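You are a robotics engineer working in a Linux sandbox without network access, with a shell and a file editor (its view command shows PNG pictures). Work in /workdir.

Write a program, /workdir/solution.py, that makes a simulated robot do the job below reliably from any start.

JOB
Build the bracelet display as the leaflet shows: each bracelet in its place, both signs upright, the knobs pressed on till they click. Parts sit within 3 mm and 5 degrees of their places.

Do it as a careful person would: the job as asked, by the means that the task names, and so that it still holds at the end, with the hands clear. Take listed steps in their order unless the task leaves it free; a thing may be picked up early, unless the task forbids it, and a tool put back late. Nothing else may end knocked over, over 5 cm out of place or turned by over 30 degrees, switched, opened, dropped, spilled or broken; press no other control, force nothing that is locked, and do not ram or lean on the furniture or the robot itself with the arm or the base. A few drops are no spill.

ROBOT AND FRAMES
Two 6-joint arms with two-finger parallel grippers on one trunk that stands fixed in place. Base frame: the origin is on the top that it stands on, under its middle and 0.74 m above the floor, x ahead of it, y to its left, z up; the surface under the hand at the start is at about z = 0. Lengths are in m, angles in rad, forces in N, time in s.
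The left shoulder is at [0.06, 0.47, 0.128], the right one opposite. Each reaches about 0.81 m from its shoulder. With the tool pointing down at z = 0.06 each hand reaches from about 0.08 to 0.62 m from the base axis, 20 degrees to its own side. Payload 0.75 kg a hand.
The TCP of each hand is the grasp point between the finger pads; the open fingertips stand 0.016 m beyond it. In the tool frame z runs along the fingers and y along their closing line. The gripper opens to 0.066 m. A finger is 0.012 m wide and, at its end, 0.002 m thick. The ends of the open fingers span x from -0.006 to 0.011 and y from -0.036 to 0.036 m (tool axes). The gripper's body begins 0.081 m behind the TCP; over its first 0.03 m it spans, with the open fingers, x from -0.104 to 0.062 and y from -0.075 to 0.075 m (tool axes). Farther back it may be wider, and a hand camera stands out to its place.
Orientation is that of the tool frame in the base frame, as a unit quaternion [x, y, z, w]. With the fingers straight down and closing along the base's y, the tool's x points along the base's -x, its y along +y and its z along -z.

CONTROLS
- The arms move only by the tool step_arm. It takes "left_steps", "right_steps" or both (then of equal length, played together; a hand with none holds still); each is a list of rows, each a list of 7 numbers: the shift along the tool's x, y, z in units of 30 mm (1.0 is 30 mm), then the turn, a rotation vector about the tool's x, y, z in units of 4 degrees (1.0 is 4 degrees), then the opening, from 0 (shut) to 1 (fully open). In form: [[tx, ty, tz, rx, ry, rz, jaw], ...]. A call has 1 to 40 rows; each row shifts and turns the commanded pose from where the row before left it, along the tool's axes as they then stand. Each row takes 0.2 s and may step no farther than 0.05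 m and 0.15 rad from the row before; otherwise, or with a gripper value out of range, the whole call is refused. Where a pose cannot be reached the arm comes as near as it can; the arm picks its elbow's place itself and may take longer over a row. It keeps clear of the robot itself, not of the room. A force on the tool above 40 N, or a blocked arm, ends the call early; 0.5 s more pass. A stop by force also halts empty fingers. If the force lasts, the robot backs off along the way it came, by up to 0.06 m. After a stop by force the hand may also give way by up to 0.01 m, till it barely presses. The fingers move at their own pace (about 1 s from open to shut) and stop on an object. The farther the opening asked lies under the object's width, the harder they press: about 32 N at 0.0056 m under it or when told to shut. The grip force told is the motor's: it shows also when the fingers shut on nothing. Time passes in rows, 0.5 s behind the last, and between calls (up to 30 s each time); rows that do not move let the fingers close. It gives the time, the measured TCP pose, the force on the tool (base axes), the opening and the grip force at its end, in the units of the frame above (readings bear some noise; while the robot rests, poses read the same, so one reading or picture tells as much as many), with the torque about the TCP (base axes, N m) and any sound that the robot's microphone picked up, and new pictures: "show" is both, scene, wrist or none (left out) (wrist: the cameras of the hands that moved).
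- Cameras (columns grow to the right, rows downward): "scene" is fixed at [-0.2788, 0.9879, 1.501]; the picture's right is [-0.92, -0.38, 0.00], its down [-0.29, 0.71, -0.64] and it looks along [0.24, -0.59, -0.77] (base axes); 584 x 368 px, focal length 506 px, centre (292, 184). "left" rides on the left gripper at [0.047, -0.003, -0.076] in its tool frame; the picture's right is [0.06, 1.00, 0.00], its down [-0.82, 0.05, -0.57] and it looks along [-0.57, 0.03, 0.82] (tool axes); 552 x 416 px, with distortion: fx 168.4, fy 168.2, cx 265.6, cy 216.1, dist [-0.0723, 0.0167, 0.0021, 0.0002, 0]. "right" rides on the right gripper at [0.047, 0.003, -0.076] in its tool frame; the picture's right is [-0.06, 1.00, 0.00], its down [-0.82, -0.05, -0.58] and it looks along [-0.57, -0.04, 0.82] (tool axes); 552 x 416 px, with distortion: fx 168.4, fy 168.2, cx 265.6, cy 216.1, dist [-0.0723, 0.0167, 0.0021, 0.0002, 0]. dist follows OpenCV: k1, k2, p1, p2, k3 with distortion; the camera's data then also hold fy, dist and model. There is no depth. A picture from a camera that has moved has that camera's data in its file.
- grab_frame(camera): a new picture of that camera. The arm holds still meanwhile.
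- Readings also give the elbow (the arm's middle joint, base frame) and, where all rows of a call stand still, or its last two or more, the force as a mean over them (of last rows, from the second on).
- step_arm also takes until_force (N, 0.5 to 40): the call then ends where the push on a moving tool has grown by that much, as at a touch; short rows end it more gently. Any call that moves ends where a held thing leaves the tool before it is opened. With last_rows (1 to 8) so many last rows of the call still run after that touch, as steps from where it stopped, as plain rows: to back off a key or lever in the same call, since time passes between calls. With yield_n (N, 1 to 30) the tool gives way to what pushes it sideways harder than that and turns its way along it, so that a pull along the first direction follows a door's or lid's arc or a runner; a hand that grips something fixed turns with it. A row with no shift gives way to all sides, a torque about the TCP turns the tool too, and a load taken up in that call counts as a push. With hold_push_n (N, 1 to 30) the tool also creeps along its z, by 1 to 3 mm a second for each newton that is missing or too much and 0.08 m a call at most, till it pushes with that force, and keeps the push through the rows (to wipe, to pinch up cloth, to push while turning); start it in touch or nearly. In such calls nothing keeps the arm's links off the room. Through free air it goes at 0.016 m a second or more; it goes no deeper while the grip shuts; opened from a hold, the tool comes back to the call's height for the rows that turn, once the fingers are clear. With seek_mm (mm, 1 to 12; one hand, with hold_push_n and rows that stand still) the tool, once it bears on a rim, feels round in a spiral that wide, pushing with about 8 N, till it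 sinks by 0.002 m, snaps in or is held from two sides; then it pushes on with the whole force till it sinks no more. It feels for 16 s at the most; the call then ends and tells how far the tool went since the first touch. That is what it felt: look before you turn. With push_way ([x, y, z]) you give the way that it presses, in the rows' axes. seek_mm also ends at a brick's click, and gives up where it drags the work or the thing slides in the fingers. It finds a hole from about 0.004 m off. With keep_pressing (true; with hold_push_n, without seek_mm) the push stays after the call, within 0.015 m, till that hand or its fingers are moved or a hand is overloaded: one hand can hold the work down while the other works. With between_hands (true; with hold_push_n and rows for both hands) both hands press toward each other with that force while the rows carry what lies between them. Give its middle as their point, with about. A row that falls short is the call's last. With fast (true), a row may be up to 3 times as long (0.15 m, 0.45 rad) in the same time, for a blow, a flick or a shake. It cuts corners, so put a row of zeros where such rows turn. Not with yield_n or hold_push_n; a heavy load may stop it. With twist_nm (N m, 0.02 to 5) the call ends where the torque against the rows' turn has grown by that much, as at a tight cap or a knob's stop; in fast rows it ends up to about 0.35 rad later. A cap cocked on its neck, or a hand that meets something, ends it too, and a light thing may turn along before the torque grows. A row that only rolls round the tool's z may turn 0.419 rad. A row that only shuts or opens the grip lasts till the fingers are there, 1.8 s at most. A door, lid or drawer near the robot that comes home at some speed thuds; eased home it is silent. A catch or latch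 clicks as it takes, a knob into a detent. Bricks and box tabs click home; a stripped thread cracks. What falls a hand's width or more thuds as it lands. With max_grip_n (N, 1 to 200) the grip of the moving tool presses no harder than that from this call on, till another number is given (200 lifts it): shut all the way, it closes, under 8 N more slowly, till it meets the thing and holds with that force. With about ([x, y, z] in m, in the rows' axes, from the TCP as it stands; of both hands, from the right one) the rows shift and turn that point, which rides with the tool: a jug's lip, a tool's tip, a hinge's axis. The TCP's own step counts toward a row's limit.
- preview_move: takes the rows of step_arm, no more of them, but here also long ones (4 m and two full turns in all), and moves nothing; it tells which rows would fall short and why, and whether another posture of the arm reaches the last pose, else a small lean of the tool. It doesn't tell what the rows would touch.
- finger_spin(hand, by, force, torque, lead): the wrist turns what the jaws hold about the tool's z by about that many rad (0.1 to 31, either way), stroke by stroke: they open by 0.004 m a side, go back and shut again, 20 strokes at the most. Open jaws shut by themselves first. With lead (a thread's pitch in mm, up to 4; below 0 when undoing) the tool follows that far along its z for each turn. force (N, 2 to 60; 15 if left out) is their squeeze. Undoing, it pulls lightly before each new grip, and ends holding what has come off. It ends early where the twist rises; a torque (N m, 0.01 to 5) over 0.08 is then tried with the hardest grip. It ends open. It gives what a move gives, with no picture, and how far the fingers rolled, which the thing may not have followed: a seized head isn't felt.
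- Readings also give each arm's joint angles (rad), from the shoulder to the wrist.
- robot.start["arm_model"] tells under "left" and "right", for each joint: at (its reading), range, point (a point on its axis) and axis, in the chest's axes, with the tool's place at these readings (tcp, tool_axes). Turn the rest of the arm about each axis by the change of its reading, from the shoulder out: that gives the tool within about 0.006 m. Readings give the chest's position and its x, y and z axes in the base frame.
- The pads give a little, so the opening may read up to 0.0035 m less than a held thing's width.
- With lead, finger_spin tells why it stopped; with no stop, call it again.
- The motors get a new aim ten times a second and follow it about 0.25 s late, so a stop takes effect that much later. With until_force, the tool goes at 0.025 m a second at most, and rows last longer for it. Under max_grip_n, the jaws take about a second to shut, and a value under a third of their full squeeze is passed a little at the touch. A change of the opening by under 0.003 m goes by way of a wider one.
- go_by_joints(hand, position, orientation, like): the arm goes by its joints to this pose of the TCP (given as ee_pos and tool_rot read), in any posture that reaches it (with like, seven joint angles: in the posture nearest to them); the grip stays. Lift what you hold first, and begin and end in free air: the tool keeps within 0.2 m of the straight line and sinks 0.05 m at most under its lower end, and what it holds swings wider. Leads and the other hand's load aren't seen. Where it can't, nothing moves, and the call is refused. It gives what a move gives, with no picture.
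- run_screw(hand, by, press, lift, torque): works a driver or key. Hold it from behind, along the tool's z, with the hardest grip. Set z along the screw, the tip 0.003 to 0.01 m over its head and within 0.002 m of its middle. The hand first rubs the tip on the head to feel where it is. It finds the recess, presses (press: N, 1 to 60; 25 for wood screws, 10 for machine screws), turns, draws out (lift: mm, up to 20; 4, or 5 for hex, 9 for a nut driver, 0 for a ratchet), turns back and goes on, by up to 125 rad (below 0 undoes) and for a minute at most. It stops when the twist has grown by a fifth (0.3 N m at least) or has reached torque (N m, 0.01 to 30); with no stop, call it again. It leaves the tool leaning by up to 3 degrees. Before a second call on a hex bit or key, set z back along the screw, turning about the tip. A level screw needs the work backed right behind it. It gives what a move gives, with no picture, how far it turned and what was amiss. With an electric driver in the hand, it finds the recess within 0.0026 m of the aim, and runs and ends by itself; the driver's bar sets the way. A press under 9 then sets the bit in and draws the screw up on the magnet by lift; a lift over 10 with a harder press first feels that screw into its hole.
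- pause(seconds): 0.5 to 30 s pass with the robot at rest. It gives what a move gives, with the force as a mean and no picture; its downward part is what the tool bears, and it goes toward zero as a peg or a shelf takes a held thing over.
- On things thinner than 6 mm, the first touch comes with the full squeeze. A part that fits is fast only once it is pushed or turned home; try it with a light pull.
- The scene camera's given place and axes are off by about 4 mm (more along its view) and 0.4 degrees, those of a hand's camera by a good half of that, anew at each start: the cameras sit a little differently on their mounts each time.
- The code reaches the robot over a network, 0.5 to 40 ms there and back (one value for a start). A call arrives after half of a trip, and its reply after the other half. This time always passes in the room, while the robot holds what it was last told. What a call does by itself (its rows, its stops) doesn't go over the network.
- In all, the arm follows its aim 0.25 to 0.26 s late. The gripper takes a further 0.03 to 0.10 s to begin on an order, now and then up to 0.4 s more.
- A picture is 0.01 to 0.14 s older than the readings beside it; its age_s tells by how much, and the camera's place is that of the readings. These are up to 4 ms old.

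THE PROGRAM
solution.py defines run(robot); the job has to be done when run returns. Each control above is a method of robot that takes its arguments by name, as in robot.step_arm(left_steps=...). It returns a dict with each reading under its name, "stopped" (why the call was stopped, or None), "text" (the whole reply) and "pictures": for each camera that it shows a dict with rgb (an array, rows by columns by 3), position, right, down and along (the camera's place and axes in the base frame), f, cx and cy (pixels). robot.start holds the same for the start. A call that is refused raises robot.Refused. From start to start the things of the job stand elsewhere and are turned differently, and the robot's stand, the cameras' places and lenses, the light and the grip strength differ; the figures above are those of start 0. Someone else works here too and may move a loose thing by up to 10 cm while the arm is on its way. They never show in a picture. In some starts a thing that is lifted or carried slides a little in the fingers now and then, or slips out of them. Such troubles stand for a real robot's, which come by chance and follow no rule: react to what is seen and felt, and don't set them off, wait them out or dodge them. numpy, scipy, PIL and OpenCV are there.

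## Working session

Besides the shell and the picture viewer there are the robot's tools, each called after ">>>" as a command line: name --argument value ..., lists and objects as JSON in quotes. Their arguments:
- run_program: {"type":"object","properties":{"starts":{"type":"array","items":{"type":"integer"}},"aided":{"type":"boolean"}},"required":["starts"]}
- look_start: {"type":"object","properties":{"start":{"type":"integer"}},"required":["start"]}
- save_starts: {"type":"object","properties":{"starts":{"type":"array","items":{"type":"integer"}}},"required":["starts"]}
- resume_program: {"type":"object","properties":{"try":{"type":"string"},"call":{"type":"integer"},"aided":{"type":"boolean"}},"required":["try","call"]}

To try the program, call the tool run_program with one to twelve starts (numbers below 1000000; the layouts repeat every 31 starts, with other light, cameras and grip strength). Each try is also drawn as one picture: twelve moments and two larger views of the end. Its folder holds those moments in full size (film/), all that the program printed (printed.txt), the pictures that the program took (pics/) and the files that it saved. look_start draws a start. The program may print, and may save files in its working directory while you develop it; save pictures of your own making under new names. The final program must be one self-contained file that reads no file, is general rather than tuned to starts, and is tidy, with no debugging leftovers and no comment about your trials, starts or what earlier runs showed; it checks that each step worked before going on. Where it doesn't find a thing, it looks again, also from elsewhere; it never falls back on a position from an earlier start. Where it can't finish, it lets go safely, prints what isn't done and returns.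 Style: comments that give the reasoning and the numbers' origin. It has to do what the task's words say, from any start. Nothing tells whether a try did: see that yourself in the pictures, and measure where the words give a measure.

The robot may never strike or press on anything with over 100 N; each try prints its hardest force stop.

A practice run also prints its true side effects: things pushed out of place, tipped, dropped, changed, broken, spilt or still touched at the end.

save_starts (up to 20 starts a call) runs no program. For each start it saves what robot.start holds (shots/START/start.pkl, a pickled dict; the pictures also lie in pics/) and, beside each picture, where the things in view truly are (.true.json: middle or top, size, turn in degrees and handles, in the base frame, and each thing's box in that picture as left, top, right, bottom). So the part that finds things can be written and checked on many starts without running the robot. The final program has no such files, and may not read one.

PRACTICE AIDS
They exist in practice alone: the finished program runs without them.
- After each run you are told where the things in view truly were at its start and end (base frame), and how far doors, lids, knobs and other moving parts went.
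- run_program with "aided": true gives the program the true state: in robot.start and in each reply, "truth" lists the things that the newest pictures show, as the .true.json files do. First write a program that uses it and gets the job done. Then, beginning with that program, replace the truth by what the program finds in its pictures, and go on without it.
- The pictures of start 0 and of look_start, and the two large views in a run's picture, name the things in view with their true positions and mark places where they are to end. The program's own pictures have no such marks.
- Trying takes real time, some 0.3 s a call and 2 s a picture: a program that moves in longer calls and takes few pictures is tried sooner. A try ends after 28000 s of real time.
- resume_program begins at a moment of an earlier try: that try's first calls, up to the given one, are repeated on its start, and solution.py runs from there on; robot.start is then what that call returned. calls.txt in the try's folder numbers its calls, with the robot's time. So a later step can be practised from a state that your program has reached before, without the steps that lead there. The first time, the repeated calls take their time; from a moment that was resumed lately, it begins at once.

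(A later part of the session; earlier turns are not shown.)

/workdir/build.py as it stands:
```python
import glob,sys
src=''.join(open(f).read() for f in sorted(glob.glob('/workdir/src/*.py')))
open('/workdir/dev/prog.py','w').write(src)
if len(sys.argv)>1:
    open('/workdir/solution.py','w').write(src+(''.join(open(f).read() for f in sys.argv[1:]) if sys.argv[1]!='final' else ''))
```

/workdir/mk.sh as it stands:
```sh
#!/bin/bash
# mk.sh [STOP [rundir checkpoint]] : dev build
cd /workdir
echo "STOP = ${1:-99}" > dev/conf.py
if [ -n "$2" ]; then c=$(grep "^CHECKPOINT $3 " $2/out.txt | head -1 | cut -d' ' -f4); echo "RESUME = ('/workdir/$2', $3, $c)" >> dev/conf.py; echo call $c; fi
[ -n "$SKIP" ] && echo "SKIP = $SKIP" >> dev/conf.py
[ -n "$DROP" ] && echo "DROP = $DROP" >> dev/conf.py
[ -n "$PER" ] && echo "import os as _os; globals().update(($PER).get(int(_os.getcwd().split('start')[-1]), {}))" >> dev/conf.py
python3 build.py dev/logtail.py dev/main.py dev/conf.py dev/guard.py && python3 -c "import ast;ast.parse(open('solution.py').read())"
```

```bash
cd /workdir; cat src/25_parts.py
```

```text
# ------------------------------------------------------------------ the parts (mm; measured in pictures)

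WALNUT = Paint([(-1.7, -0.55), (0.07, 0.45), (-0.08, 0.4)])
BEECH = Paint([(-0.9, -0.1), (0.12, 0.35), (0.25, 0.6)])
BRASS = Paint([(-1.3, -0.2), (0.12, 0.3), (0.65, 1.5)], fringe=1.0)      # at its rim it mirrors what is behind it
BLACK = Paint([(-3, -1.0), (-0.15, 0.1), (-0.3, 0.1)])
CREAM = Paint([(-0.8, 0.4), (0.0, 0.15), (0.02, 0.25)])
TABLE = Paint([(-0.5, 0.5), (-0.06, 0.06), (-0.12, 0.1)])
CORDS = {"purple": Paint([(-1.8, -0.5), (0.12, 0.4), (-0.8, -0.33)]), "teal": Paint([(-1.8, -0.6), (-1.1, -0.35), (-0.7, -0.2)]),
         "pink": Paint([(-1.3, -0.2), (0.45, 0.9), (-0.12, 0.06)]), "yellow": Paint([(-1.5, -0.4), (0.05, 0.2), (0.6, 1.5)]),
         "grey": Paint([(-1.2, -0.6), (-0.09, 0), (-0.2, -0.03)], rough=True),
         "white": Paint([(-0.4, 0.1), (-0.06, 0.02), (-0.1, 0.02)], rough=True)}


def rectangle(length, width, band=0, middle=0):
    """A stencil's area: a rectangle, or a band round it."""
    def area(x, y):
        beyond = np.maximum(np.abs(x - middle) - length / 2, np.abs(y) - width / 2)
        return (beyond > 0) & (beyond < band) if band else beyond < 0
    return area


def annuli(*bounds):
    return lambda x, y: np.any([(np.hypot(x, y) >= inner) & (np.hypot(x, y) < outer) for inner, outer in bounds], axis=0)


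class Solid:
    """A block or a round post to keep clear of, as it stands in its thing's axes."""

    def __init__(self, low, high, length=0, width=0, radius=0, x=0, y=0, lean=0):
        self.pose = turn(1, lean) @ shift(x * MM, y * MM, (low + high) / 2 * MM)
        self.half, self.radius = np.array([length, width, high - low]) / 2 * MM, radius * MM
        ends = (low - high) / 2, (high - low) / 2
        self.hull = apply(self.pose, lathe([(radius, z) for z in ends], 12) if radius else
                          box((-length / 2, length / 2), (-width / 2, width / 2), ends))

    def distance(self, pose, points):
        beyond = np.abs(apply(inverse(pose @ self.pose), points)) - self.half
        x, y, z = beyond[..., 0], beyond[..., 1], beyond[..., 2]
        side = np.hypot(np.maximum(x, 0), np.maximum(y, 0)) + np.minimum(np.maximum(x, y), 0) - self.radius
        return np.hypot(np.maximum(side, 0), np.maximum(z, 0)) + np.minimum(np.maximum(side, z), 0)

    def balls(self):
        """Balls (x, y, z, radius) that fill it, well enough."""
        half = self.half + [self.radius, self.radius, 0]
        radius = max(half.min(), 6 * MM)
        axes = [np.linspace(-reach, reach, int(np.ceil(1.3 * reach / radius)) + 1) for reach in np.maximum(half - radius, 0)]
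        centres = apply(self.pose, np.array(list(itertools.product(*axes))))
        return np.c_[centres, np.full(len(centres), radius)]


# Spreads for Fit: a thing that is where it should be; one that lies flat somewhere near; one that may lie anyhow.
SNUG = [1.5 * MM, 1.5 * MM, 0.5 * MM, 0.003, 0.003, 0.02]
LEVEL = [10 * MM, 10 * MM, 0.7 * MM, 0.004, 0.004, 0.15]
LOOSE = [10 * MM] * 3 + [0.15] * 3


def plainest(fits):
    """Of fits with more and more freedom, a freer one counts only if it explains clearly more of the outline."""
    for rank, fit in enumerate(fits):
        fit.support -= 0.07 * rank
    return max(fits, key=lambda fit: fit.support)


class Thing:
    """Something on the table. Its origin is the middle of its underside; its pose is None while it is not known."""

    yaws = [0.0]
    spreads = [LEVEL]

    def __init__(self, name):
        self.name, self.pose, self.mounted = name, None, False
        self.last_seen = None      # where to begin looking for it

    def hull(self):
        return [solid.hull for solid in self.solids]

    def patterns(self):
        """What to search for: stencils, and the yaws at which they are tried."""
        return [(self.stencils, self.yaws)]

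    def guesses(self, pose):
        """The ways it may lie where the stencils have found it."""
        return [pose]

    def measure(self, views, pose, others, reach, spreads=None):
        """The pose within the reach (m) that fits the pictures best, and its support."""
        distance = min(np.linalg.norm(view.pose[:3, 3] - pose[:3, 3]) for view in views)
        reach = min(16, reach * views[0].focal[0] / distance)
        axes = flat(*pose[:2, 3], heading(pose), pose[2, 3])
        fit = plainest([Fit(self, pose, views, spread, reach, axes, others) for spread in spreads or self.spreads])
        return fit.pose, fit.support * min(1, fit.shown / 15)

    def recognise(self, views, place, others):
        """Of the ways in which it may lie at this place, the one that fits the pictures best: its pose and support."""
        return max((self.measure(views, guess, others, 12 * MM) for guess in self.guesses(place)), key=lambda fit: fit[1])

    def lose(self):
        if self.pose is not None:
            self.pose, self.last_seen = None, self.pose[:3, 3] * [1, 1, 0]


class Base(Thing):
    """x points to its back; the price slot is at its front."""

    PEGS = [shift(14 * MM, side * 62 * MM, 22 * MM) for side in (1, -1)]      # left and right, as seen from the front
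    paint = WALNUT
    faces = [([rounded_box((-60, 60), (-115, 115), (1, 21.2), 3.2)], WALNUT)] + [
        ([apply(peg, lathe([(6, -1), (6, 20), (3.9, 22)], 16))], BEECH) for peg in PEGS]
    stencils, yaws = [(15, rectangle(112, 222), rectangle(130, 240, 20))], np.arange(0, 180, 6) * DEG
    solids = [Solid(0, 22, 120, 230), Solid(0, 31, 14, 59, x=-44.5)] + [Solid(0, 44, radius=6, x=14, y=y) for y in (62, -62)]

    def guesses(self, pose):
        return [pose, pose @ turn(2, np.pi)]


class Leaflet(Thing):
    """The tent card, which leans back. Its origin lies under its dark print of the display from above."""

    LEAN = 26 * DEG
    paint = WALNUT
    faces = [([apply(turn(1, LEAN), box((0, 0.1), (-65.5, 65.5), (13, 81)))], WALNUT)]
    stencils = [(z, rectangle(6, 125, middle=0.49 * z), lambda x, y, z=z: (np.abs(x - 0.49 * z) < 4) & (np.abs(np.abs(y) - 80) < 10))
                for z in (18, 30, 67)] + [(z, lambda x, y: x > np.inf, rectangle(6, 125, middle=0.49 * z)) for z in (3, 82)]
    yaws = np.arange(-30, 31, 6) * DEG
    solids = [Solid(0, 297, 60, 420, x=30, y=103, lean=LEAN), Solid(0, 150, 100, 420, x=143, y=103)]


class Holder(Thing):
    """The stand in which the two signs come, 30 mm to either side of its middle."""

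    SLOTS = {"header sign": shift(0, 30 * MM, 10 * MM), "price sign": shift(0, -30 * MM, 10 * MM)}
    paint = Paint([(-1.3, -0.4), (0.08, 0.3), (0.05, 0.4)])
    faces = [([box((-42, 42), (-45, 45), (0, 7))], paint), ([box((-35, 35), (28.5, 31.5), (10, 60))], BLACK)]
    stencils, yaws = [(7, rectangle(78, 84), rectangle(92, 98, 15))], np.arange(0, 180, 10) * DEG
    solids = [Solid(0, 19, 84, 90)]

    def guesses(self, pose):
        return [pose @ turn(2, k * np.pi / 2) for k in range(4)]


YAWS = np.arange(24) * 15 * DEG


class Grip:
    """A way to hold a part (mm and degrees), at each of the YAWS and leans: the height of the fingertips, the width between
    them, and how far they open.

    within: how far the hand's yaw may be from the given one, or its opposite. lean: the best, and the scale.
    aside: off the part's middle, along the closing line. beyond: past its middle, the way the fingers point.
    back: the open fingers go down and up this far behind.
    """

    def __init__(self, height, width, opening, yaw=0, within=90, lean=(0, 35), leans=range(-36, 49, 12), aside=0, beyond=0, back=0):
        self.height, self.width, self.opening, self.back = height * MM, width * MM, opening * MM, back * MM
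        self.leans, self.pinch = np.array(leans), width < 5      # what is that thin swivels between the pads
        tips = flat(0, 0, YAWS[:, None], self.height) @ shift(np.sign(leans) * beyond * MM, aside * MM)
        self.grasps, self.approaches = (tips @ shift(-behind) @ turn(1, np.pi - self.leans * DEG) @ shift(*-TIP)
                                        for behind in (0, self.back))
        askew = np.abs(wrap(2 * (YAWS[:, None] - yaw * DEG))) / 2 / DEG
        self.dislike = np.where(askew < within + 1, ((self.leans - lean[0]) / lean[1]) ** 2, np.inf)


# On the table the hand can lean from -39 degrees (its housing) to 51 (its camera): just a quarter turn. These are its leans to
# the axis of a fallen part: two for standing it up, two for laying it down if it is on its head, the rest for carrying it as it is.
TIPPING = [-39, 51, -129, 141, -65, 65, -90, 90, -165, 165]


class Part(Thing):
    """A thing that is to be mounted. place: its pose in the base's axes. depth: how far it goes down into or over what takes it."""

    seated_spreads = [SNUG, LOOSE]
    turns = range(24)      # by which steps of 15 degrees it may be turned in its place
    share = 0.7            # of the task's allowance, which it may use up at first
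    home = 6.5 * MM        # at this height over its seat it is past the last edge at which it may catch
    astray = 4 * MM        # how far beside its way in it may come to rest
    slots = None           # if it can't stand on the table: where on the base it may be set down on its way
    falls = []             # if it can be stood up again: its poses over the origin when it is on its side, and on its head

    def __init__(self, name, place, depth):
        super().__init__(name)
        self.place, self.depth = place, depth * MM
        self.taken_from, self.times_fitted = None, 0
        self.failed = []      # the grasps with which something went wrong

    def bounds(self):
        points = apply(self.pose, np.vstack(self.hull()))
        return points.min(0), points.max(0)

    def on_base(self):
        return self.bounds()[0][2] > 15 * MM

    def fallen(self):
        return tilt(self.pose) > 60 * DEG

    def rise(self, grip):
        """How far the hand rises from the grasp: till the fingertips are 25 mm over the part, and till it is off its seat."""
        over = self.bounds()[1][2] + 25 * MM - apply(self.pose, grip.height * UP)[2]
        return max(over, self.on_base() * (self.depth + 20 * MM))

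    def in_place(self, base):
        """Whether it is within the task's 3 mm and 5 degrees. After its first two fittings, the room that is left for
        the measure's error is given up bit by bit."""
        share = np.interp(self.times_fitted, [2, 5], [self.share, 1])
        off, ways = inverse(base @ self.place) @ self.pose, len(self.turns)
        askew = wrap(heading(off) * ways) / ways if ways < len(YAWS) else 0
        return np.linalg.norm(off[:3, 3]) < share * 3 * MM and np.hypot(tilt(off), askew) < share * 5 * DEG

    def measure_held(self, view, held, others, lifted):
        """Its pose in the tool's axes. One picture hardly tells its distance; but before it is lifted its height is known, and
        afterwards it can only slide down or up between the pads, and swivel."""
        x, _, z = view.tool[2, :3]
        plumb = view.tool @ shift(*TIP) @ turn(1, np.arctan2(x, z))
        spread = [0.4 * MM, 0.3 * MM, 3 * MM, 0.01, 0.08, 0.01] if lifted else [1.5 * MM, 0.5 * MM, 0.5 * MM, 0.01, 0.02, 0.02]
        fit = Fit(self, view.tool @ held, [view], spread, 14 if lifted else 8, plumb)
        return inverse(view.tool) @ fit.pose if fit.support > 0.4 else held


class Roll(Part):
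    grips = [Grip(50, 36, 58, lean=(24, 24))]      # leaning, the camera sees past it to the peg
    paint = BEECH
    faces = [([lathe([(18, 0), (18, 69), (12.3, 76)]), lathe([(4.9, 76), (4.9, 86.3)], 16),
               lathe([(3.4, 86), (3.4, 95), (1.5, 97)], 16)], BEECH)]
    stencils = [(z, annuli((0, 15)), annuli((24, 36))) for z in (10, 35, 60)]
    solids = [Solid(0, 75, radius=18), Solid(0, 97, radius=5)]
    falls, tipping = [shift(-38 * MM, 0, 18 * MM) @ turn(1, np.pi / 2)], Grip(40, 36, 60, leans=TIPPING, beyond=4)
    # In slices as high as a bracelet, since only those above a bracelet can hide it.
    HULL = [lathe([(18, z), (18, z + 18)]) for z in (0, 18, 36)] + [lathe([(18, 54), (18, 69), (12.3, 76)])] + faces[0][0][1:]

    def __init__(self, peg):
        super().__init__("display roll", peg, 22)

    def hull(self):
        return self.HULL

    def patterns(self):
        on_side = [(18, rectangle(66, 30), rectangle(115, 50, 12))], YAWS[:12]
        return super().patterns() + [on_side] * (self.taken_from is not None)

    def guesses(self, pose):
        return [pose] + [pose @ turn(2, yaw) @ self.falls[0] for yaw in (0, np.pi) if self.taken_from is not None]


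class Bracelet(Part):
    """x points to its knot."""

    # From outside, where the open fingers barely pass, and not on the knot; or, to get it out of a corner, by its cord.
    # There the inner finger's back would come down on the cord if it leant by more than 24 degrees.
    grips = [Grip(4, 62, 66, within=45, back=22),
             *(Grip(6, 8, 26, within=60, leans=range(-24, 25, 12), aside=aside) for aside in (27, -27))]
    grips[0].dislike[::2] += 2      # to the pads it has twelve corners, one at the knot; held by two of them it may turn
    turns = [0]
    stencils = [(9, annuli((24, 30)), annuli((0, 14), (40, 48)))]
    solids = [Solid(0, 18, radius=32), Solid(3, 15, radius=6, x=33)]
    HULL = hoop([(22, 0), (22, 18), (33, 18), (33, 0)], 12) + [solids[1].hull]

    def __init__(self, colour, peg, layer, knot):
        low = 18 * layer
        super().__init__(colour + " bracelet", peg @ flat(0, 0, (180 + knot) * DEG, low * MM), 97 - low)
        self.paint, self.braid = CORDS[colour], None
        self.share = (0.45, 0.55, 0.7)[layer]      # the lower ones may yet be dragged by a millimetre when the next is set right
        self.faces = [(RING, self.paint)]

    def hull(self):
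        return self.HULL

    def measure(self, views, pose, others, reach, spreads=None):
        found, clearness = fit_ring(views, pose, self.paint, others, reach)
        # On the display its knot is half hidden among others: a small turn is the measure's error, a large one a mistake.
        if pose[2, 3] > 15 * MM and not 7 * DEG < abs(heading(inverse(pose) @ found)) < 25 * DEG:
            found[:3, :3] = pose[:3, :3]
        circle = apply(found, lathe([(27, 9), (27, 15)], 60))
        shade = 0 if spreads is None else 1      # in a search it has to be told from the others; later the hand's shadow is on it
        matches = np.concatenate([view.read(self.paint.map(view, shade), pixels[view.shows(pixels, view.covered(others), circle[:, 2])])
                                  for view in views for pixels in [view.project(circle)]] + [[0]])
        # Only its better lit half tells its colour. Shadows on the bare table are up to 0.55 clear, bracelets 0.85 or more.
        return found, np.mean(matches[matches >= np.median(matches)]) * np.clip((clearness - 0.5) / 0.35, 0, 1)

    def measure_held(self, view, held, others, lifted):
        """From so near its outline is too ragged to go by; its pattern tells how it has slid."""
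        if lifted:
            slid, likeness = self.braid.follow(view, others)
            held = slid if likeness > 0.4 else held
        self.braid = Braid(view, held, others)
        return held


class Bar(Part):
    """x runs along it. It is held by the rails on its top, so that the fingers stay clear of whatever it lies on."""

    PLACE, SLOT = (flat(14 * MM, 0, np.pi / 2, z * MM) for z in (100, 110))
    grips, turns = [Grip(12, 13, 30, within=0, lean=(0, 17))], [0, 12]
    paint = WALNUT
    faces = [([box((-82.5, 82.5), y, (0, 7.7)) for y in ((-14.1, -6), (6, 14.1))] + [box((-39, 39), (-6.7, 6.7), (7, 18.7))]
              + [box(x, (-7, 7), (0, 7.7)) for x in ((-82.5, -68), (-56, 56), (68, 82.5))]
              + [piece + [x * MM, 0, 0] for x in (-62, 62) for piece in hoop([(5.5, 0), (5.5, 7.7), (9, 7.7), (9, 0)], 10)], WALNUT)]
    stencils, yaws = [(12, rectangle(156, 22), rectangle(175, 40, 12))], np.arange(0, 180, 4) * DEG
    solids = [Solid(0, 8, 165, 28.4), Solid(0, 19, 78, 13.4)]
    spreads = [LOOSE]
    astray = 2.2 * MM      # it catches on the pins' steps, and there it has only so much play

    def __init__(self):
        super().__init__("top bar", self.PLACE, 19)

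    def guesses(self, pose):
        """It may lie flat, or lean on its rest along its length or across."""
        return [pose @ shift(z=7 * MM) @ turn(0, roll * DEG) @ turn(1, pitch * DEG)
                for roll, pitch in ((0, 0), (0, 10), (0, -10), (30, 0), (-30, 0))]


class Underside(Thing):
    """The flat side of a knob, with its hole. It may be anything from dark to glaring."""

    paint = Paint([(-2, 0.6), (0, 0.3), (0.3, 1.6)])
    faces = [([lathe([(11, 0), (11, 0.1)])], paint), ([lathe([(3.6, 0), (3.6, 0.1)], 16)], Paint([(-3, -1), (0, 0.4), (0.2, 1.6)]))]


class Knob(Part):
    grips = [Grip(4, 22, 40, lean=(-24, 24))]      # at this lean the camera is straight above it
    paint, home = BRASS, 4 * MM
    faces = [([lathe([(11, 0), (11, 14), (9, 18), (6.3, 21)])], BRASS)]
    stencils = [(10, annuli((0, 9)), annuli((17, 26)))]
    solids = [Solid(0, 21, radius=11)]
    falls = [shift(-10 * MM, 0, 11 * MM) @ turn(1, np.pi / 2), shift(z=21 * MM) @ turn(1, np.pi)]
    tipping = Grip(7, 22, 44, leans=TIPPING, beyond=3)

    def __init__(self, peg):
        super().__init__("brass knob", peg @ shift(z=88 * MM), 9)

    def hull(self):
        return self.faces[0][0]

    def guesses(self, pose):
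        fallen = [turn(2, yaw) @ self.falls[0] for yaw in YAWS[::2]] + self.falls[1:]
        return [pose] + [pose @ way for way in fallen if self.taken_from is not None]

    def measure(self, views, pose, others, reach, spreads=None):
        """On its head, its dome mirrors the table and fades from sight. But then its hole shows, darker than the face by 0.85
        or more; a dome's middle is never darker by 0.3. It may lean by 22 degrees, on a facet of its dome."""
        if tilt(pose) < 120 * DEG:
            return super().measure(views, pose, others, reach, spreads)
        pose, _ = Underside(self.name).measure(views, pose, others, reach, [LEVEL, LOOSE] if len(views) > 1 else spreads)
        circles = apply(pose, lathe([(7, 0), (1.8, 0)], 12)).reshape(2, 12, 3)
        face, hole = np.mean([view.colour(sample(view.rgb, view.project(circles)))[..., 0] for view in views], (0, 2))
        return pose, min(face - hole, 1)

    def in_place(self, base):
        """Only its click tells that it is on."""
        return self.mounted

    def measure_held(self, view, held, others, lifted):
        """Its rim fades into what is behind it, but the middle of its yellow is sure. A later slide doesn't show from above."""
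        around, pose = grid([-16 * MM] * 2, [16.1 * MM] * 2, 0.5 * MM), view.tool @ held
        for _ in range(0 if lifted or self.fallen() else 3):
            yellow = view.colour(sample(view.rgb, view.project(apply(pose, 10 * MM * UP) + around)))[..., 2]
            pose = shift(*np.average(around, (0, 1), np.clip(yellow - 0.35, 1e-6, 0.3))) @ pose
        return inverse(view.tool) @ pose


class Sign(Part):
    """It stands upright, with x along its width. Both of its sides are printed. It is held by its edges, if the fingers
    open that far, or by its faces."""

    turns = [0, 12]
    home = 5.5 * MM      # a slot's rails are 9 mm high, the stops at its ends 6 mm
    spreads = [[3 * MM, 3 * MM, 0.7 * MM, 0.005, 0.005, 0.05], LOOSE]
    seated_spreads = [[2 * MM, 0.7 * MM, 0.7 * MM, 0.01, 0.003, 0.01]]

    def __init__(self, name, place, length, height, paint, slots):
        super().__init__(name, place, 9)
        self.paint, self.slots, self.slots_in_turn = paint, slots, itertools.cycle([*slots, place, None])
        self.grips = [Grip(height - 20, length, length + 12, 90, 0)] * (length < 53) + [Grip(height - 18, 3, 18, within=0)]
        self.faces = [([box((-length / 2, length / 2), (-1.5, 1.5), (0, height))], paint)]
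        self.solids, self.size = [Solid(0, height, length, 3)], np.array([length, height]) * MM
        self.middle = shift(z=(height / 2 + 3) * MM)      # of what a slot's rails leave in sight
        self.lettering = None                             # as it is seen in the holder

    def face(self, pose, margin=0):
        """Rows of points, half a millimetre apart, on its printed part and a margin round that."""
        half = self.size / 2 - 7 * MM + margin
        return apply(pose, grid(-half, half, 0.5 * MM)[..., [0, 2, 1]])

    def read(self, view, middle, margin=0):
        """The fine light and dark of its face, in the order of reading; and whether that is along x (1) or against it (-1)."""
        way = int(np.sign(apply(inverse(middle), view.pose[:3, 3])[1]))
        bright = view.colour(sample(view.rgb, view.project(self.face(middle, margin))))[:, ::way, 0]
        return cv2.GaussianBlur(bright, (0, 0), 2) - cv2.GaussianBlur(bright, (0, 0), 6), way

    def find_lettering(self, view, level):
        """Where its lettering shows near this pose: the correlation, the slant, and how far it is off along x."""
        margin, found = np.array([12, 7]) * MM, []
        for slant in np.arange(-10, 11) * DEG:
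            face, way = self.read(view, level @ self.middle @ turn(1, slant), margin)
            _, likeness, _, (column, _) = cv2.minMaxLoc(cv2.matchTemplate(face, self.lettering, cv2.TM_CCOEFF_NORMED))
            found.append((likeness, slant, way * (column * 0.5 * MM - margin[0])))
        return max(found)

    def measure(self, views, pose, others, reach, spreads=None):
        """Once it has been handled, it may have a corner on a slot's stop, which slants it by 5 degrees or more; and it may lean on
        a rail by 4 to 7. An empty slot has edges too, but there the lettering correlates by under 0.45, on the sign by over 0.7."""
        if len(views) == 1 or self.taken_from is None:
            pose, support = super().measure(views, pose, others, reach, spreads)
            if len(views) > 1:      # the first of two is of its face
                self.lettering, _ = self.read(views[0], pose @ self.middle)
            return pose, support
        half = self.size[0] / 2
        level = flat(*pose[:2, 3], heading(pose), pose[2, 3] - abs(pose[2, 0]) * half)
        likeness, slant, off = self.find_lettering(views[0], level)
        slant *= abs(slant) > 2.5 * DEG
        pose = level @ shift(off, 0, abs(slant) * half) @ self.middle @ turn(1, slant) @ inverse(self.middle)
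        fits = [Thing.measure(self, views, pose @ turn(0, lean * DEG), others, reach, spreads) + (lean,) for lean in (0, 6, -6)]
        pose, support, _ = max(fits, key=lambda fit: fit[1] - 0.007 * abs(fit[2]))
        return pose, min(likeness, support + 0.1)      # against the table, half of its outline may fade away

    def in_place(self, base):
        """Level in its slot, it is between the stops, which leave it 1 mm of play. If it leans, its top is over 3 mm aside."""
        off = inverse(base @ self.place) @ self.pose
        return abs(off[2, 0]) < 3 * DEG and abs(apply(off, self.size[1] * UP)[1]) < 2.7 * MM

    def measure_held(self, view, held, others, lifted):
        """Seen edge-on, a false edge would pass for a slide or a turn. A real slide is felt in the slot."""
        return held if lifted else super().measure_held(view, held, others, lifted)


def parts_in_order():
    """The leaflet's steps 2 to 8. Its knots point to the front, turned by so many degrees to the right."""
    left, right = Base.PEGS
    return [Roll(left), Roll(right),
            Bracelet("purple", left, 0, 25), Bracelet("teal", right, 0, -25),
            Bracelet("pink", left, 1, 0), Bracelet("yellow", right, 1, 0),
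            Bracelet("white", left, 2, -25), Bracelet("grey", right, 2, 25),
            Bar(), Knob(left), Knob(right),
            Sign("price sign", flat(-44.5 * MM, 0, np.pi / 2, 22 * MM), 50, 40, CREAM, [Bar.SLOT]),
            Sign("header sign", Bar.SLOT, 70, 50, BLACK, [])]
```

```bash
cd /workdir; cat src/22_ringfit.py; cat dev/main.py; cat dev/guard.py
```

```text
# The mean outline of a braid (mm); it is as if it began a little under the table.
RING = hoop([(23, 2.6), (23, 12.6), (25, 16.6), (28.6, 16.6), (30.7, 12.6), (30.7, 2.6), (28.6, -1.4), (25, -1.4)])
KNOT_ANGLES = np.arange(0, 360, 1.0) * DEG


def fit_ring(views, pose, paint, others, reach):
    """Centre a bracelet in the plane of this pose and turn its x to the knot, if that shows. Gives the pose, and how clear it is.

    A braid has no clean outline, and the white and grey ones differ from the table mostly by their texture. So the look
    of ring and background is learnt on the spot, and the silhouette is moved to where the pixels look most like ring.
    On the display, its roll and each bracelet under it are backgrounds of their own.
    """
    cell = 0.6 * MM
    half = int((0.046 + reach) / cell)
    plane = grid([-half, -half], [half + 1, half + 1], 1) * cell + 9 * MM * UP
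    radius = np.hypot(plane[..., 0], plane[..., 1])
    stack = [other for other in others if np.linalg.norm((other.pose - pose)[:2, 3]) < 20 * MM]

    def blur(image, size):
        return cv2.GaussianBlur(image, (0, 0), size * MM / cell)

    hidden = [view.covered(others) for view in views]
    for reach in (reach, reach / 2, 2 * MM):
        steps = int(reach / cell)
        places, knots, clearness = 0, 0, []
        for view, covered in zip(views, hidden):
            pixels = view.project(apply(pose, plane))
            shown = view.shows(pixels, covered, pose[2, 3] + 18 * MM)
            colour = blur(view.colour(sample(view.rgb, pixels)), 0.4)
            texture = np.log(blur(np.abs(blur(colour[..., 0], 0.3) - blur(colour[..., 0], 1.45)), 1.3) + 0.008)
            looks = np.dstack([colour, texture])
            ring = sample(view.mask(RING, pose).astype(np.float32), pixels)
            near = blur(ring, 1.5)
            inside, outside = shown & (near > 0.7), shown & (near < 0.1) & (radius < 0.048)
            foreign = [shown & (other.paint.match(colour) > 0.2) if isinstance(other, Bracelet) else
                       (sample(view.mask(other.hull(), other.pose), pixels) > 0) & (near < 0.3) & (radius < 0.03) for other in stack]
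            rest = ~np.any(foreign + [~shown], 0)
            inside &= rest & (paint.rough | (paint.match(colour) > 0.3))
            backgrounds = [likelihood(looks, among) for among in foreign + [outside & rest] if among.sum() > 100]
            if min(inside.sum(), (outside & rest).sum()) < 300:
                continue
            odds = blur(likelihood(looks, inside) - np.max(backgrounds, 0), 0.5)
            evidence = np.float32(np.tanh(odds / 2) * shown)
            places = places + cv2.matchTemplate(evidence, ring[steps:-steps, steps:-steps], cv2.TM_CCORR)
            beyond = evidence * (near < 0.3)
            knots = knots + cv2.filter2D(beyond, -1, np.float32(radius < 5.5 * MM)[half - 10:half + 11, half - 10:half + 11])
            clearness.append((evidence[inside].mean() - evidence[outside].mean()) / 2)
        if not clearness:
            return pose, 0.0
        places = cv2.resize(places, None, fx=3, fy=3, interpolation=cv2.INTER_CUBIC)
        row, column = (np.array(np.unravel_index(places.argmax(), places.shape)) - 1) / 3 - steps
        pose = pose @ shift(column * cell, row * cell)
    circle = [half + column, half + row] + 33 * MM / cell * np.c_[np.cos(KNOT_ANGLES), np.sin(KNOT_ANGLES)]
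    knots = sample(knots, circle[None])[0] * (cell / MM) ** 2 / len(clearness)
    angle = KNOT_ANGLES[knots.argmax()]
    lead = knots.max() - knots[np.abs(wrap(KNOT_ANGLES - angle)) > 20 * DEG].max()      # mm² more than anywhere else
    weights = np.maximum(knots - knots.max() + 15, 0) * (np.abs(wrap(KNOT_ANGLES - angle)) < 12 * DEG)
    angle += weights @ wrap(KNOT_ANGLES - angle) / weights.sum()
    return pose @ turn(2, angle * (lead > 12)), np.mean(clearness)


def likelihood(looks, among):
    """Log density of each pixel's looks under a heavy-tailed bell that is fitted to the chosen pixels."""
    chosen = looks[among]
    spread = np.cov(chosen.T) + np.diag([0.05, 0.006, 0.008, 0.1]) ** 2
    gaps = looks - chosen.mean(0)
    return -0.5 * np.log(np.linalg.det(spread)) - 6 * np.log1p(((gaps @ np.linalg.inv(spread)) * gaps).sum(-1) / 8)


class Braid:
    """The pattern of a bracelet in the fingers. Its outline can't tell a slide towards the camera from one across; this can."""

    def __init__(self, view, held, others):
        around, section = (a.ravel() for a in np.meshgrid(np.arange(0, 360, 2.5) * DEG, np.arange(-45, 226, 18) * DEG))
        outwards = np.c_[np.cos(around), np.sin(around), 0 * around]
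        across, up = np.cos(section)[:, None], np.sin(section)[:, None] * UP
        self.points = (outwards * (27 + 3.5 * across) + 7.6 * UP + 8 * up) * MM      # on the ellipse that fills RING's section
        eye = apply(inverse(view.tool @ held), view.pose[:3, 3])
        self.facing = (unit(2 * outwards * across + up) * unit(eye - self.points)).sum(1) > 0.5
        self.first, self.held, self.shown = view, held, self.in_sight(view, held, others)

    def in_sight(self, view, held, others):
        points = apply(view.tool @ held, self.points)
        return self.facing & view.shows(view.project(points), view.covered(others), points[:, 2])

    def follow(self, view, others):
        """The pose, slid and swivelled between the pads, in which the pattern shows best; and its correlation."""
        held, points = self.held, self.points[self.shown & self.in_sight(view, self.held, others)]
        if len(points) < 50:
            return held, 0.0

        def read(view, helds):
            """The fine light and shade at the points, for each pose in the tool's axes."""
            bright = view.colour(view.rgb)[..., 0]
            fine = cv2.GaussianBlur(bright, (0, 0), 0.8) - cv2.GaussianBlur(bright, (0, 0), 3)
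            values = sample(fine, view.project(apply(view.tool @ helds, points)))
            return unit(values - values.mean(1, keepdims=True))

        pattern = read(self.first, held[None])[0]
        for step, count in ((1.5, 8), (0.5, 3)):      # mm
            x, z = (a.ravel() * step for a in np.meshgrid(*[np.arange(-count, count + 1)] * 2))
            best = []
            for swivel in np.arange(-2, 3) * 3 * step:
                helds = shift(x * MM, 0, z * MM) @ shift(*TIP) @ turn(1, swivel * DEG) @ shift(*-TIP) @ held
                scores = read(view, helds) @ pattern - 0.002 * (np.hypot(x, z) + abs(swivel))
                best.append((scores.max(), helds[scores.argmax()]))
            score, held = max(best, key=lambda item: item[0])
        return held, score

# dev harness: logging by wrapping, checkpoints, truth comparison, overlays
RESUME = None
STOP = 99
SKIP = ()
_st = {'k': 0, 'n0': 0}
_print = print
def print(*a): say('!!', *a)
def _v(x): return '[' + ' '.join('%.1f' % v for v in np.ravel(x)) + ']'
def _d(d): return _v(d[:3] * 1e3) + _v(d[3:] / DEG)
def _overlay(what, thing, pose, views):
    k = _st['k'] = _st['k'] + 1; ims = []
    for view in views:
        im = cv2.resize(view.rgb[..., ::-1].copy(), None, fx=2, fy=2, interpolation=cv2.INTER_CUBIC)
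        for pieces, _ in thing.faces:
            for p in view.outline(pieces, pose, view.hidden)[1]: cv2.circle(im, tuple(np.rint((p * 2 + .5) * 16).astype(int)), 12, (0, 255, 0), -1, cv2.LINE_AA, 4)
        ims.append(im)
    cv2.imwrite('o%03d_%s_%s.jpg' % (k, what, thing.name.split()[0]), np.hstack(ims), [1, 85])
    job = _st['job']
    _st['rb'].note('dev', what=what, thing=thing.name, pose=pose, k=k, n=len(views), side=view.arm.side, offsets=view.arm.offsets, mount=view.arm.mount,
                   things=[(t.pose, t.mounted) for t in job.world.things], held=view.arm.held)
    return k
def _truth(thing, pose):
    t = _st['rb'].truth; b = [x for x in t if x['name'] == 'display base']
    if b: _st['b'] = b[0]
    ts = [x for x in t if x['name'] == thing.name]
    if not ts or 'b' not in _st: return ''
    b = _st['b']; M = _st['job'].base.pose @ inverse(flat(b['centre'][0], b['centre'][1], (b['yaw'] + 90) * DEG))
    h = np.vstack(thing.hull()); c = apply(pose, (h.min(0) + h.max(0)) / 2)
    x = min(ts, key=lambda x: np.linalg.norm(apply(M, np.array(x['centre'])) - c))
    yaw = wrap(heading(M) + x['yaw'] * DEG - heading(pose))
    return ' T%s' % _v((apply(M, np.array(x['centre'])) - c) * 1e3) + ('' if isinstance(thing, (Roll, Knob)) else 'y%.0f' % ((yaw if isinstance(thing, Bracelet) else wrap(2 * yaw) / 2) / DEG)) + ('t%d' % x['tilt'] if x['tilt'] else '')
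def _wrap(cls, name):
    def deco(f):
        old = getattr(cls, name) if cls else globals()[name]
        new = lambda *a, **k: f(old, *a, **k)
        setattr(cls, name, new) if cls else globals().__setitem__(name, new)
    return deco
def _measure(old, self, views, pose, others, reach, spreads=None):
    p, s = old(self, views, pose, others, reach, spreads)
    if isinstance(self, Underside): self = _st["job"].parts[9]
    if spreads and not isinstance(self, Base) and not _st.get('quiet'):
        what = 'base' if isinstance(self, Base) else 'last' if spreads == [SNUG] else 'look'
        k = _overlay(what, self, p, views)
        say(' %s#%d %.2f' % (what, k, s), _d(difference(p, pose)) + (_truth(self, p) if what == 'look' else ''))
    return p, s
_wrap(Thing, 'measure')(_measure); _wrap(Bracelet, 'measure')(_measure)
@_wrap(Job, 'see_base')
def _(old, job, views):
    b = job.base.pose; F = globals()['Fit']; fits = []
    globals()['Fit'] = lambda *a, **k: fits.append(F(*a, **k)) or fits[-1]
    try: r = old(job, views)
    finally: globals()['Fit'] = F
    k = _overlay('base', job.base, job.base.pose, views); d = difference(job.base.pose, flat(*b[:2, 3], heading(b)))
    say(' base#%d' % k, '/'.join('%.2f' % f.support for f in fits), _v(d[:3] * 1e3)); return r
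def _held(old, self, view, held, others, lifted):
    _st['s'] = None; F = globals()['Fit']; fits = []
    globals()['Fit'] = lambda *a, **k: fits.append(F(*a, **k)) or fits[-1]
    try: p = old(self, view, held, others, lifted)
    finally: globals()['Fit'] = F
    k = _overlay('held', self, view.tool @ p, [view]); s = fits[0].support if fits else _st['s']
    near = np.linalg.norm((view.tool @ p - _st['job'].base.pose)[:2, 3]) < .09
    say(' held#%d' % k, '%.2f' % s if s else '', '' if lifted else 'w%.1f' % (view.opening * 1e3), _d(difference(p, held)) + (_truth(self, view.tool @ p) if near else '')); return p
for _c in (Part, Bracelet, Knob): _wrap(_c, 'measure_held')(_held)
del _c
@_wrap(Braid, 'follow')
def _(old, *a):
    r = old(*a); _st['s'] = r[1]; return r
@_wrap(Arm, 'settle')
def _(old, *a, **k):
    e = old(*a, **k)
    if np.hypot(*e[:2]) > .7e-3 or abs(e[2]) > 1.5e-3: say(' settle', _v(e * 1e3))
    return e
@_wrap(Job, 'feel_down')
def _(old, job, arm, goal):
    hs = []; f = arm.follow
    def g(path, **k):
        f(path, **k); hs.append(('o' if len(path) > 1 else '') + '%.0f' % (job.height(arm, goal) * 1e3))
    arm.follow = g
    try: return old(job, arm, goal)
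    finally: del arm.follow; say(' feel', *hs)
@_wrap(Job, 'release')
def _(old, job, move, goal):
    arm = move.arm; say(' release', _v((arm.tool() @ arm.held - goal)[:3, 3] * 1e3), *arm.heard); arm.heard.clear(); return old(job, move, goal)
@_wrap(None, 'plan')
def _(old, world, part, base):
    m = old(world, part, base)
    say('%s c%d %s g%d y%.0f l%.0f $%.1f %s' % (part.name.split()[0], _st['rb'].n + _st['n0'], m.arm.side[0], (part.grips + [m.grip]).index(m.grip), YAWS[m.index[0]] / DEG, m.grip.leans[m.index[1]], m.cost, '' if m.final else 'relay%s t%.0f' % (_v(m.goal[:2, 3] * 1e3), tilt(m.goal) / DEG))); return m
@_wrap(Job, 'find')
def _(old, job, thing, *a, **k):
    r = old(job, thing, *a, **k)
    if _st.get('begun') or not r: say('!! find', thing.name, r and _v(thing.pose[:3, 3] * 1e3) + _truth(thing, thing.pose))
    return r
@_wrap(Job, 'begin')
def _(old, job):
    if not RESUME:
        _st['job'] = job; old(job)
        say('begin', [job.calibration.pictures(a) for a in job.arms], len(job.calibration.places))
    else:
        u = _pickle.Unpickler(open('%s/ck%02d.pkl' % RESUME[:2], 'rb')); u.persistent_load = lambda k: globals()[k]
        job.__dict__.update(u.load().__dict__); job.robot = rb = _st['rb']; _st['job'] = job; _st['n0'] = RESUME[2]; job.share_out = lambda: 0
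        for a in job.arms: a.robot = rb; a.take(rb.start)
        for p, q in zip(job.parts, parts_in_order()):
            if not p.mounted: p.__dict__.update({k: v for k, v in q.__dict__.items() if k != 'pose'})
    _st['begun'] = True
_plain_mount = Job.mount
@_wrap(Job, 'mount')
def _(old, job, part):
    n = job.parts.index(part)
    if n >= STOP or n in SKIP or part.mounted: return
    checkpoint(job, _st['rb'], n); old(job, part)
DROP = ()
@_wrap(Job, 'deliver')
def _(old, job, move):
    arm, part = move.arm, move.arm.part; n = job.parts.index(part)
    if n in DROP and not getattr(part, 'dropped', 0):      # fault injection
        part.dropped = 1; rng = np.random.default_rng(int(abs(job.base.pose[0, 3]) * 1e6) + n)
        a, b = arm.tool(), shift(z=part.depth + 20 * MM) @ job.base.pose @ move.goal @ inverse(arm.held)
        for _ in range(30):
            f = rng.uniform(0, .8); at = nudged(a, difference(b, a) * f); yaw = rng.uniform(0, 6.3)
            at = nudged(at, np.r_[0, 0, .01, .7 * np.cos(yaw), .7 * np.sin(yaw), 0]); at[2, 3] = max(a[2, 3], min(at[2, 3], .13))
            if job.world.cost(arm, at[None], arm.opening, [part])[0] < 1:
                job.travel(arm, at); arm.grip(66 * MM); arm.grip(66 * MM); arm.grip(0); say('!! DROP', part.name, '%.1f' % f, _v(at[:3, 3] * 1e3)); raise Interrupted('injected drop')
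    return old(job, move)
FOOL = {}
@_wrap(Job, 'examine')
def _(old, job, part, move):
    how = part.times_fitted and FOOL.pop(job.parts.index(part), None)
    if how: say('!! FOOL', how)
    if how == 'lose': part.lose(); raise Interrupted('injected loss')
    if how == 'base': job.locate(job.base, shift(-.03, .04) @ job.base.pose); part.pose = job.base.pose @ part.place
    return old(job, part, move)
ERR = {}
@_wrap(Job, 'insert')
def _(old, job, move):
    e = _st.pop('err', 0); g = move.goal; move.goal = g @ shift(e * MM)
    try: return old(job, move)
    finally: move.goal = g
@_wrap(Sign, 'measure')
def _(old, self, views, pose, *a):
    _st['quiet'] = True
    try: p, s = old(self, views, pose, *a)
    finally: _st['quiet'] = False
    return _measure(lambda *a: (p, s), self, views, pose, *a)
@_wrap(Sign, 'find_lettering')
def _(old, *a):
    r = old(*a); say(' letters %.2f %.0f %.1f' % (r[0], r[1] / DEG, r[2] / MM)); return r
@_wrap(Job, 'mount')
def _(old, job, part):
    old(job, part); n = job.parts.index(part)
    for e in ERR.get(n, []) if part.mounted else []:
        say('!! ERR', e); part.mounted = False; move = plan(job.world, part, job.base.pose)
        try:
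            job.clear_way(move.arm); move.arm.grip(move.grip.opening); job.take(part, move); _st['err'] = e; job.carry(part, move)
            part.times_fitted = 1; job.examine(part, move)
        except Interrupted as t: print(t); job.recover(move)
        if not part.mounted: job.__class__.mount.plain(job, part)
    if n > 10 and n not in SKIP: say('!! RESULT', verdict(_st['rb'].truth).split(' pric')[-1])
Job.mount.plain = _plain_mount
def checkpoint(job, rb, n):
    keep = job.robot; job.robot = None; so = job.__dict__.pop('share_out', 0)
    for a in job.arms: a.robot = None; a.reply = None
    ev = job.calibration.evidence; job.calibration.evidence = []
    with open('ck%02d.pkl' % n, 'wb') as f:
        p = _pickle.Pickler(f); names = {id(v): k for k, v in globals().items() if isinstance(v, type) and v.__module__ == __name__}
        p.persistent_id = lambda o: names.get(id(o)); p.dump(job)
    job.robot = keep; job.calibration.evidence = ev
    for a in job.arms: a.robot = keep
    say('CHECKPOINT', n, 'call', rb.n + _st['n0'], 't', rb.t, 'cpu %.0f' % _time.process_time())
@_wrap(None, 'run')
def _(old, robot):
    rb = _st['rb'] = Logged(robot)
    try: old(rb)
    finally:
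        _st['t'] = rb.t; r = rb.grab_frame(camera='scene'); say('END t', _st.get('t'), 'cpu %.0f' % _time.process_time())

        say('VERDICT', verdict(rb.truth))
def verdict(t):
    b = [x for x in t if x['name'] == 'display base']
    if not b: return 'no truth'
    B = flat(b[0]['centre'][0], b[0]['centre'][1], (b[0]['yaw'] + 90) * DEG); out = []
    for p in parts_in_order():
        G = B @ p.place; ts = [x for x in t if x['name'] == p.name]
        if not ts: out.append(p.name[:4] + '?'); continue
        x = min(ts, key=lambda x: np.linalg.norm(x['centre'][:2] - G[:2, 3]))
        c = np.array(x['centre']); yaw = x['yaw'] * DEG
        if isinstance(p, Bracelet): c[:2] -= 0.003 * np.array([np.cos(yaw), np.sin(yaw)])
        dy = wrap((yaw - heading(G)) * len(p.turns)) / len(p.turns) / DEG * (len(p.turns) < 24)
        out.append('%s %.1f/%.0f/%.0f/%d' % (p.name[:4], np.linalg.norm(c[:2] - G[:2, 3]) * 1e3, (x['foot_top_z'][0] - G[2, 3]) * 1e3, dy, x['tilt']))
    return ' '.join(out)

_run = run
def run(robot):
    import traceback
    try: _run(robot)
    except Exception as e:
        say(traceback.format_exc()); _print('EXC', repr(e)[:100])
```

```bash
cd /workdir; ./mk.sh 99; cat dev/conf.py
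```

```text
STOP = 99
```

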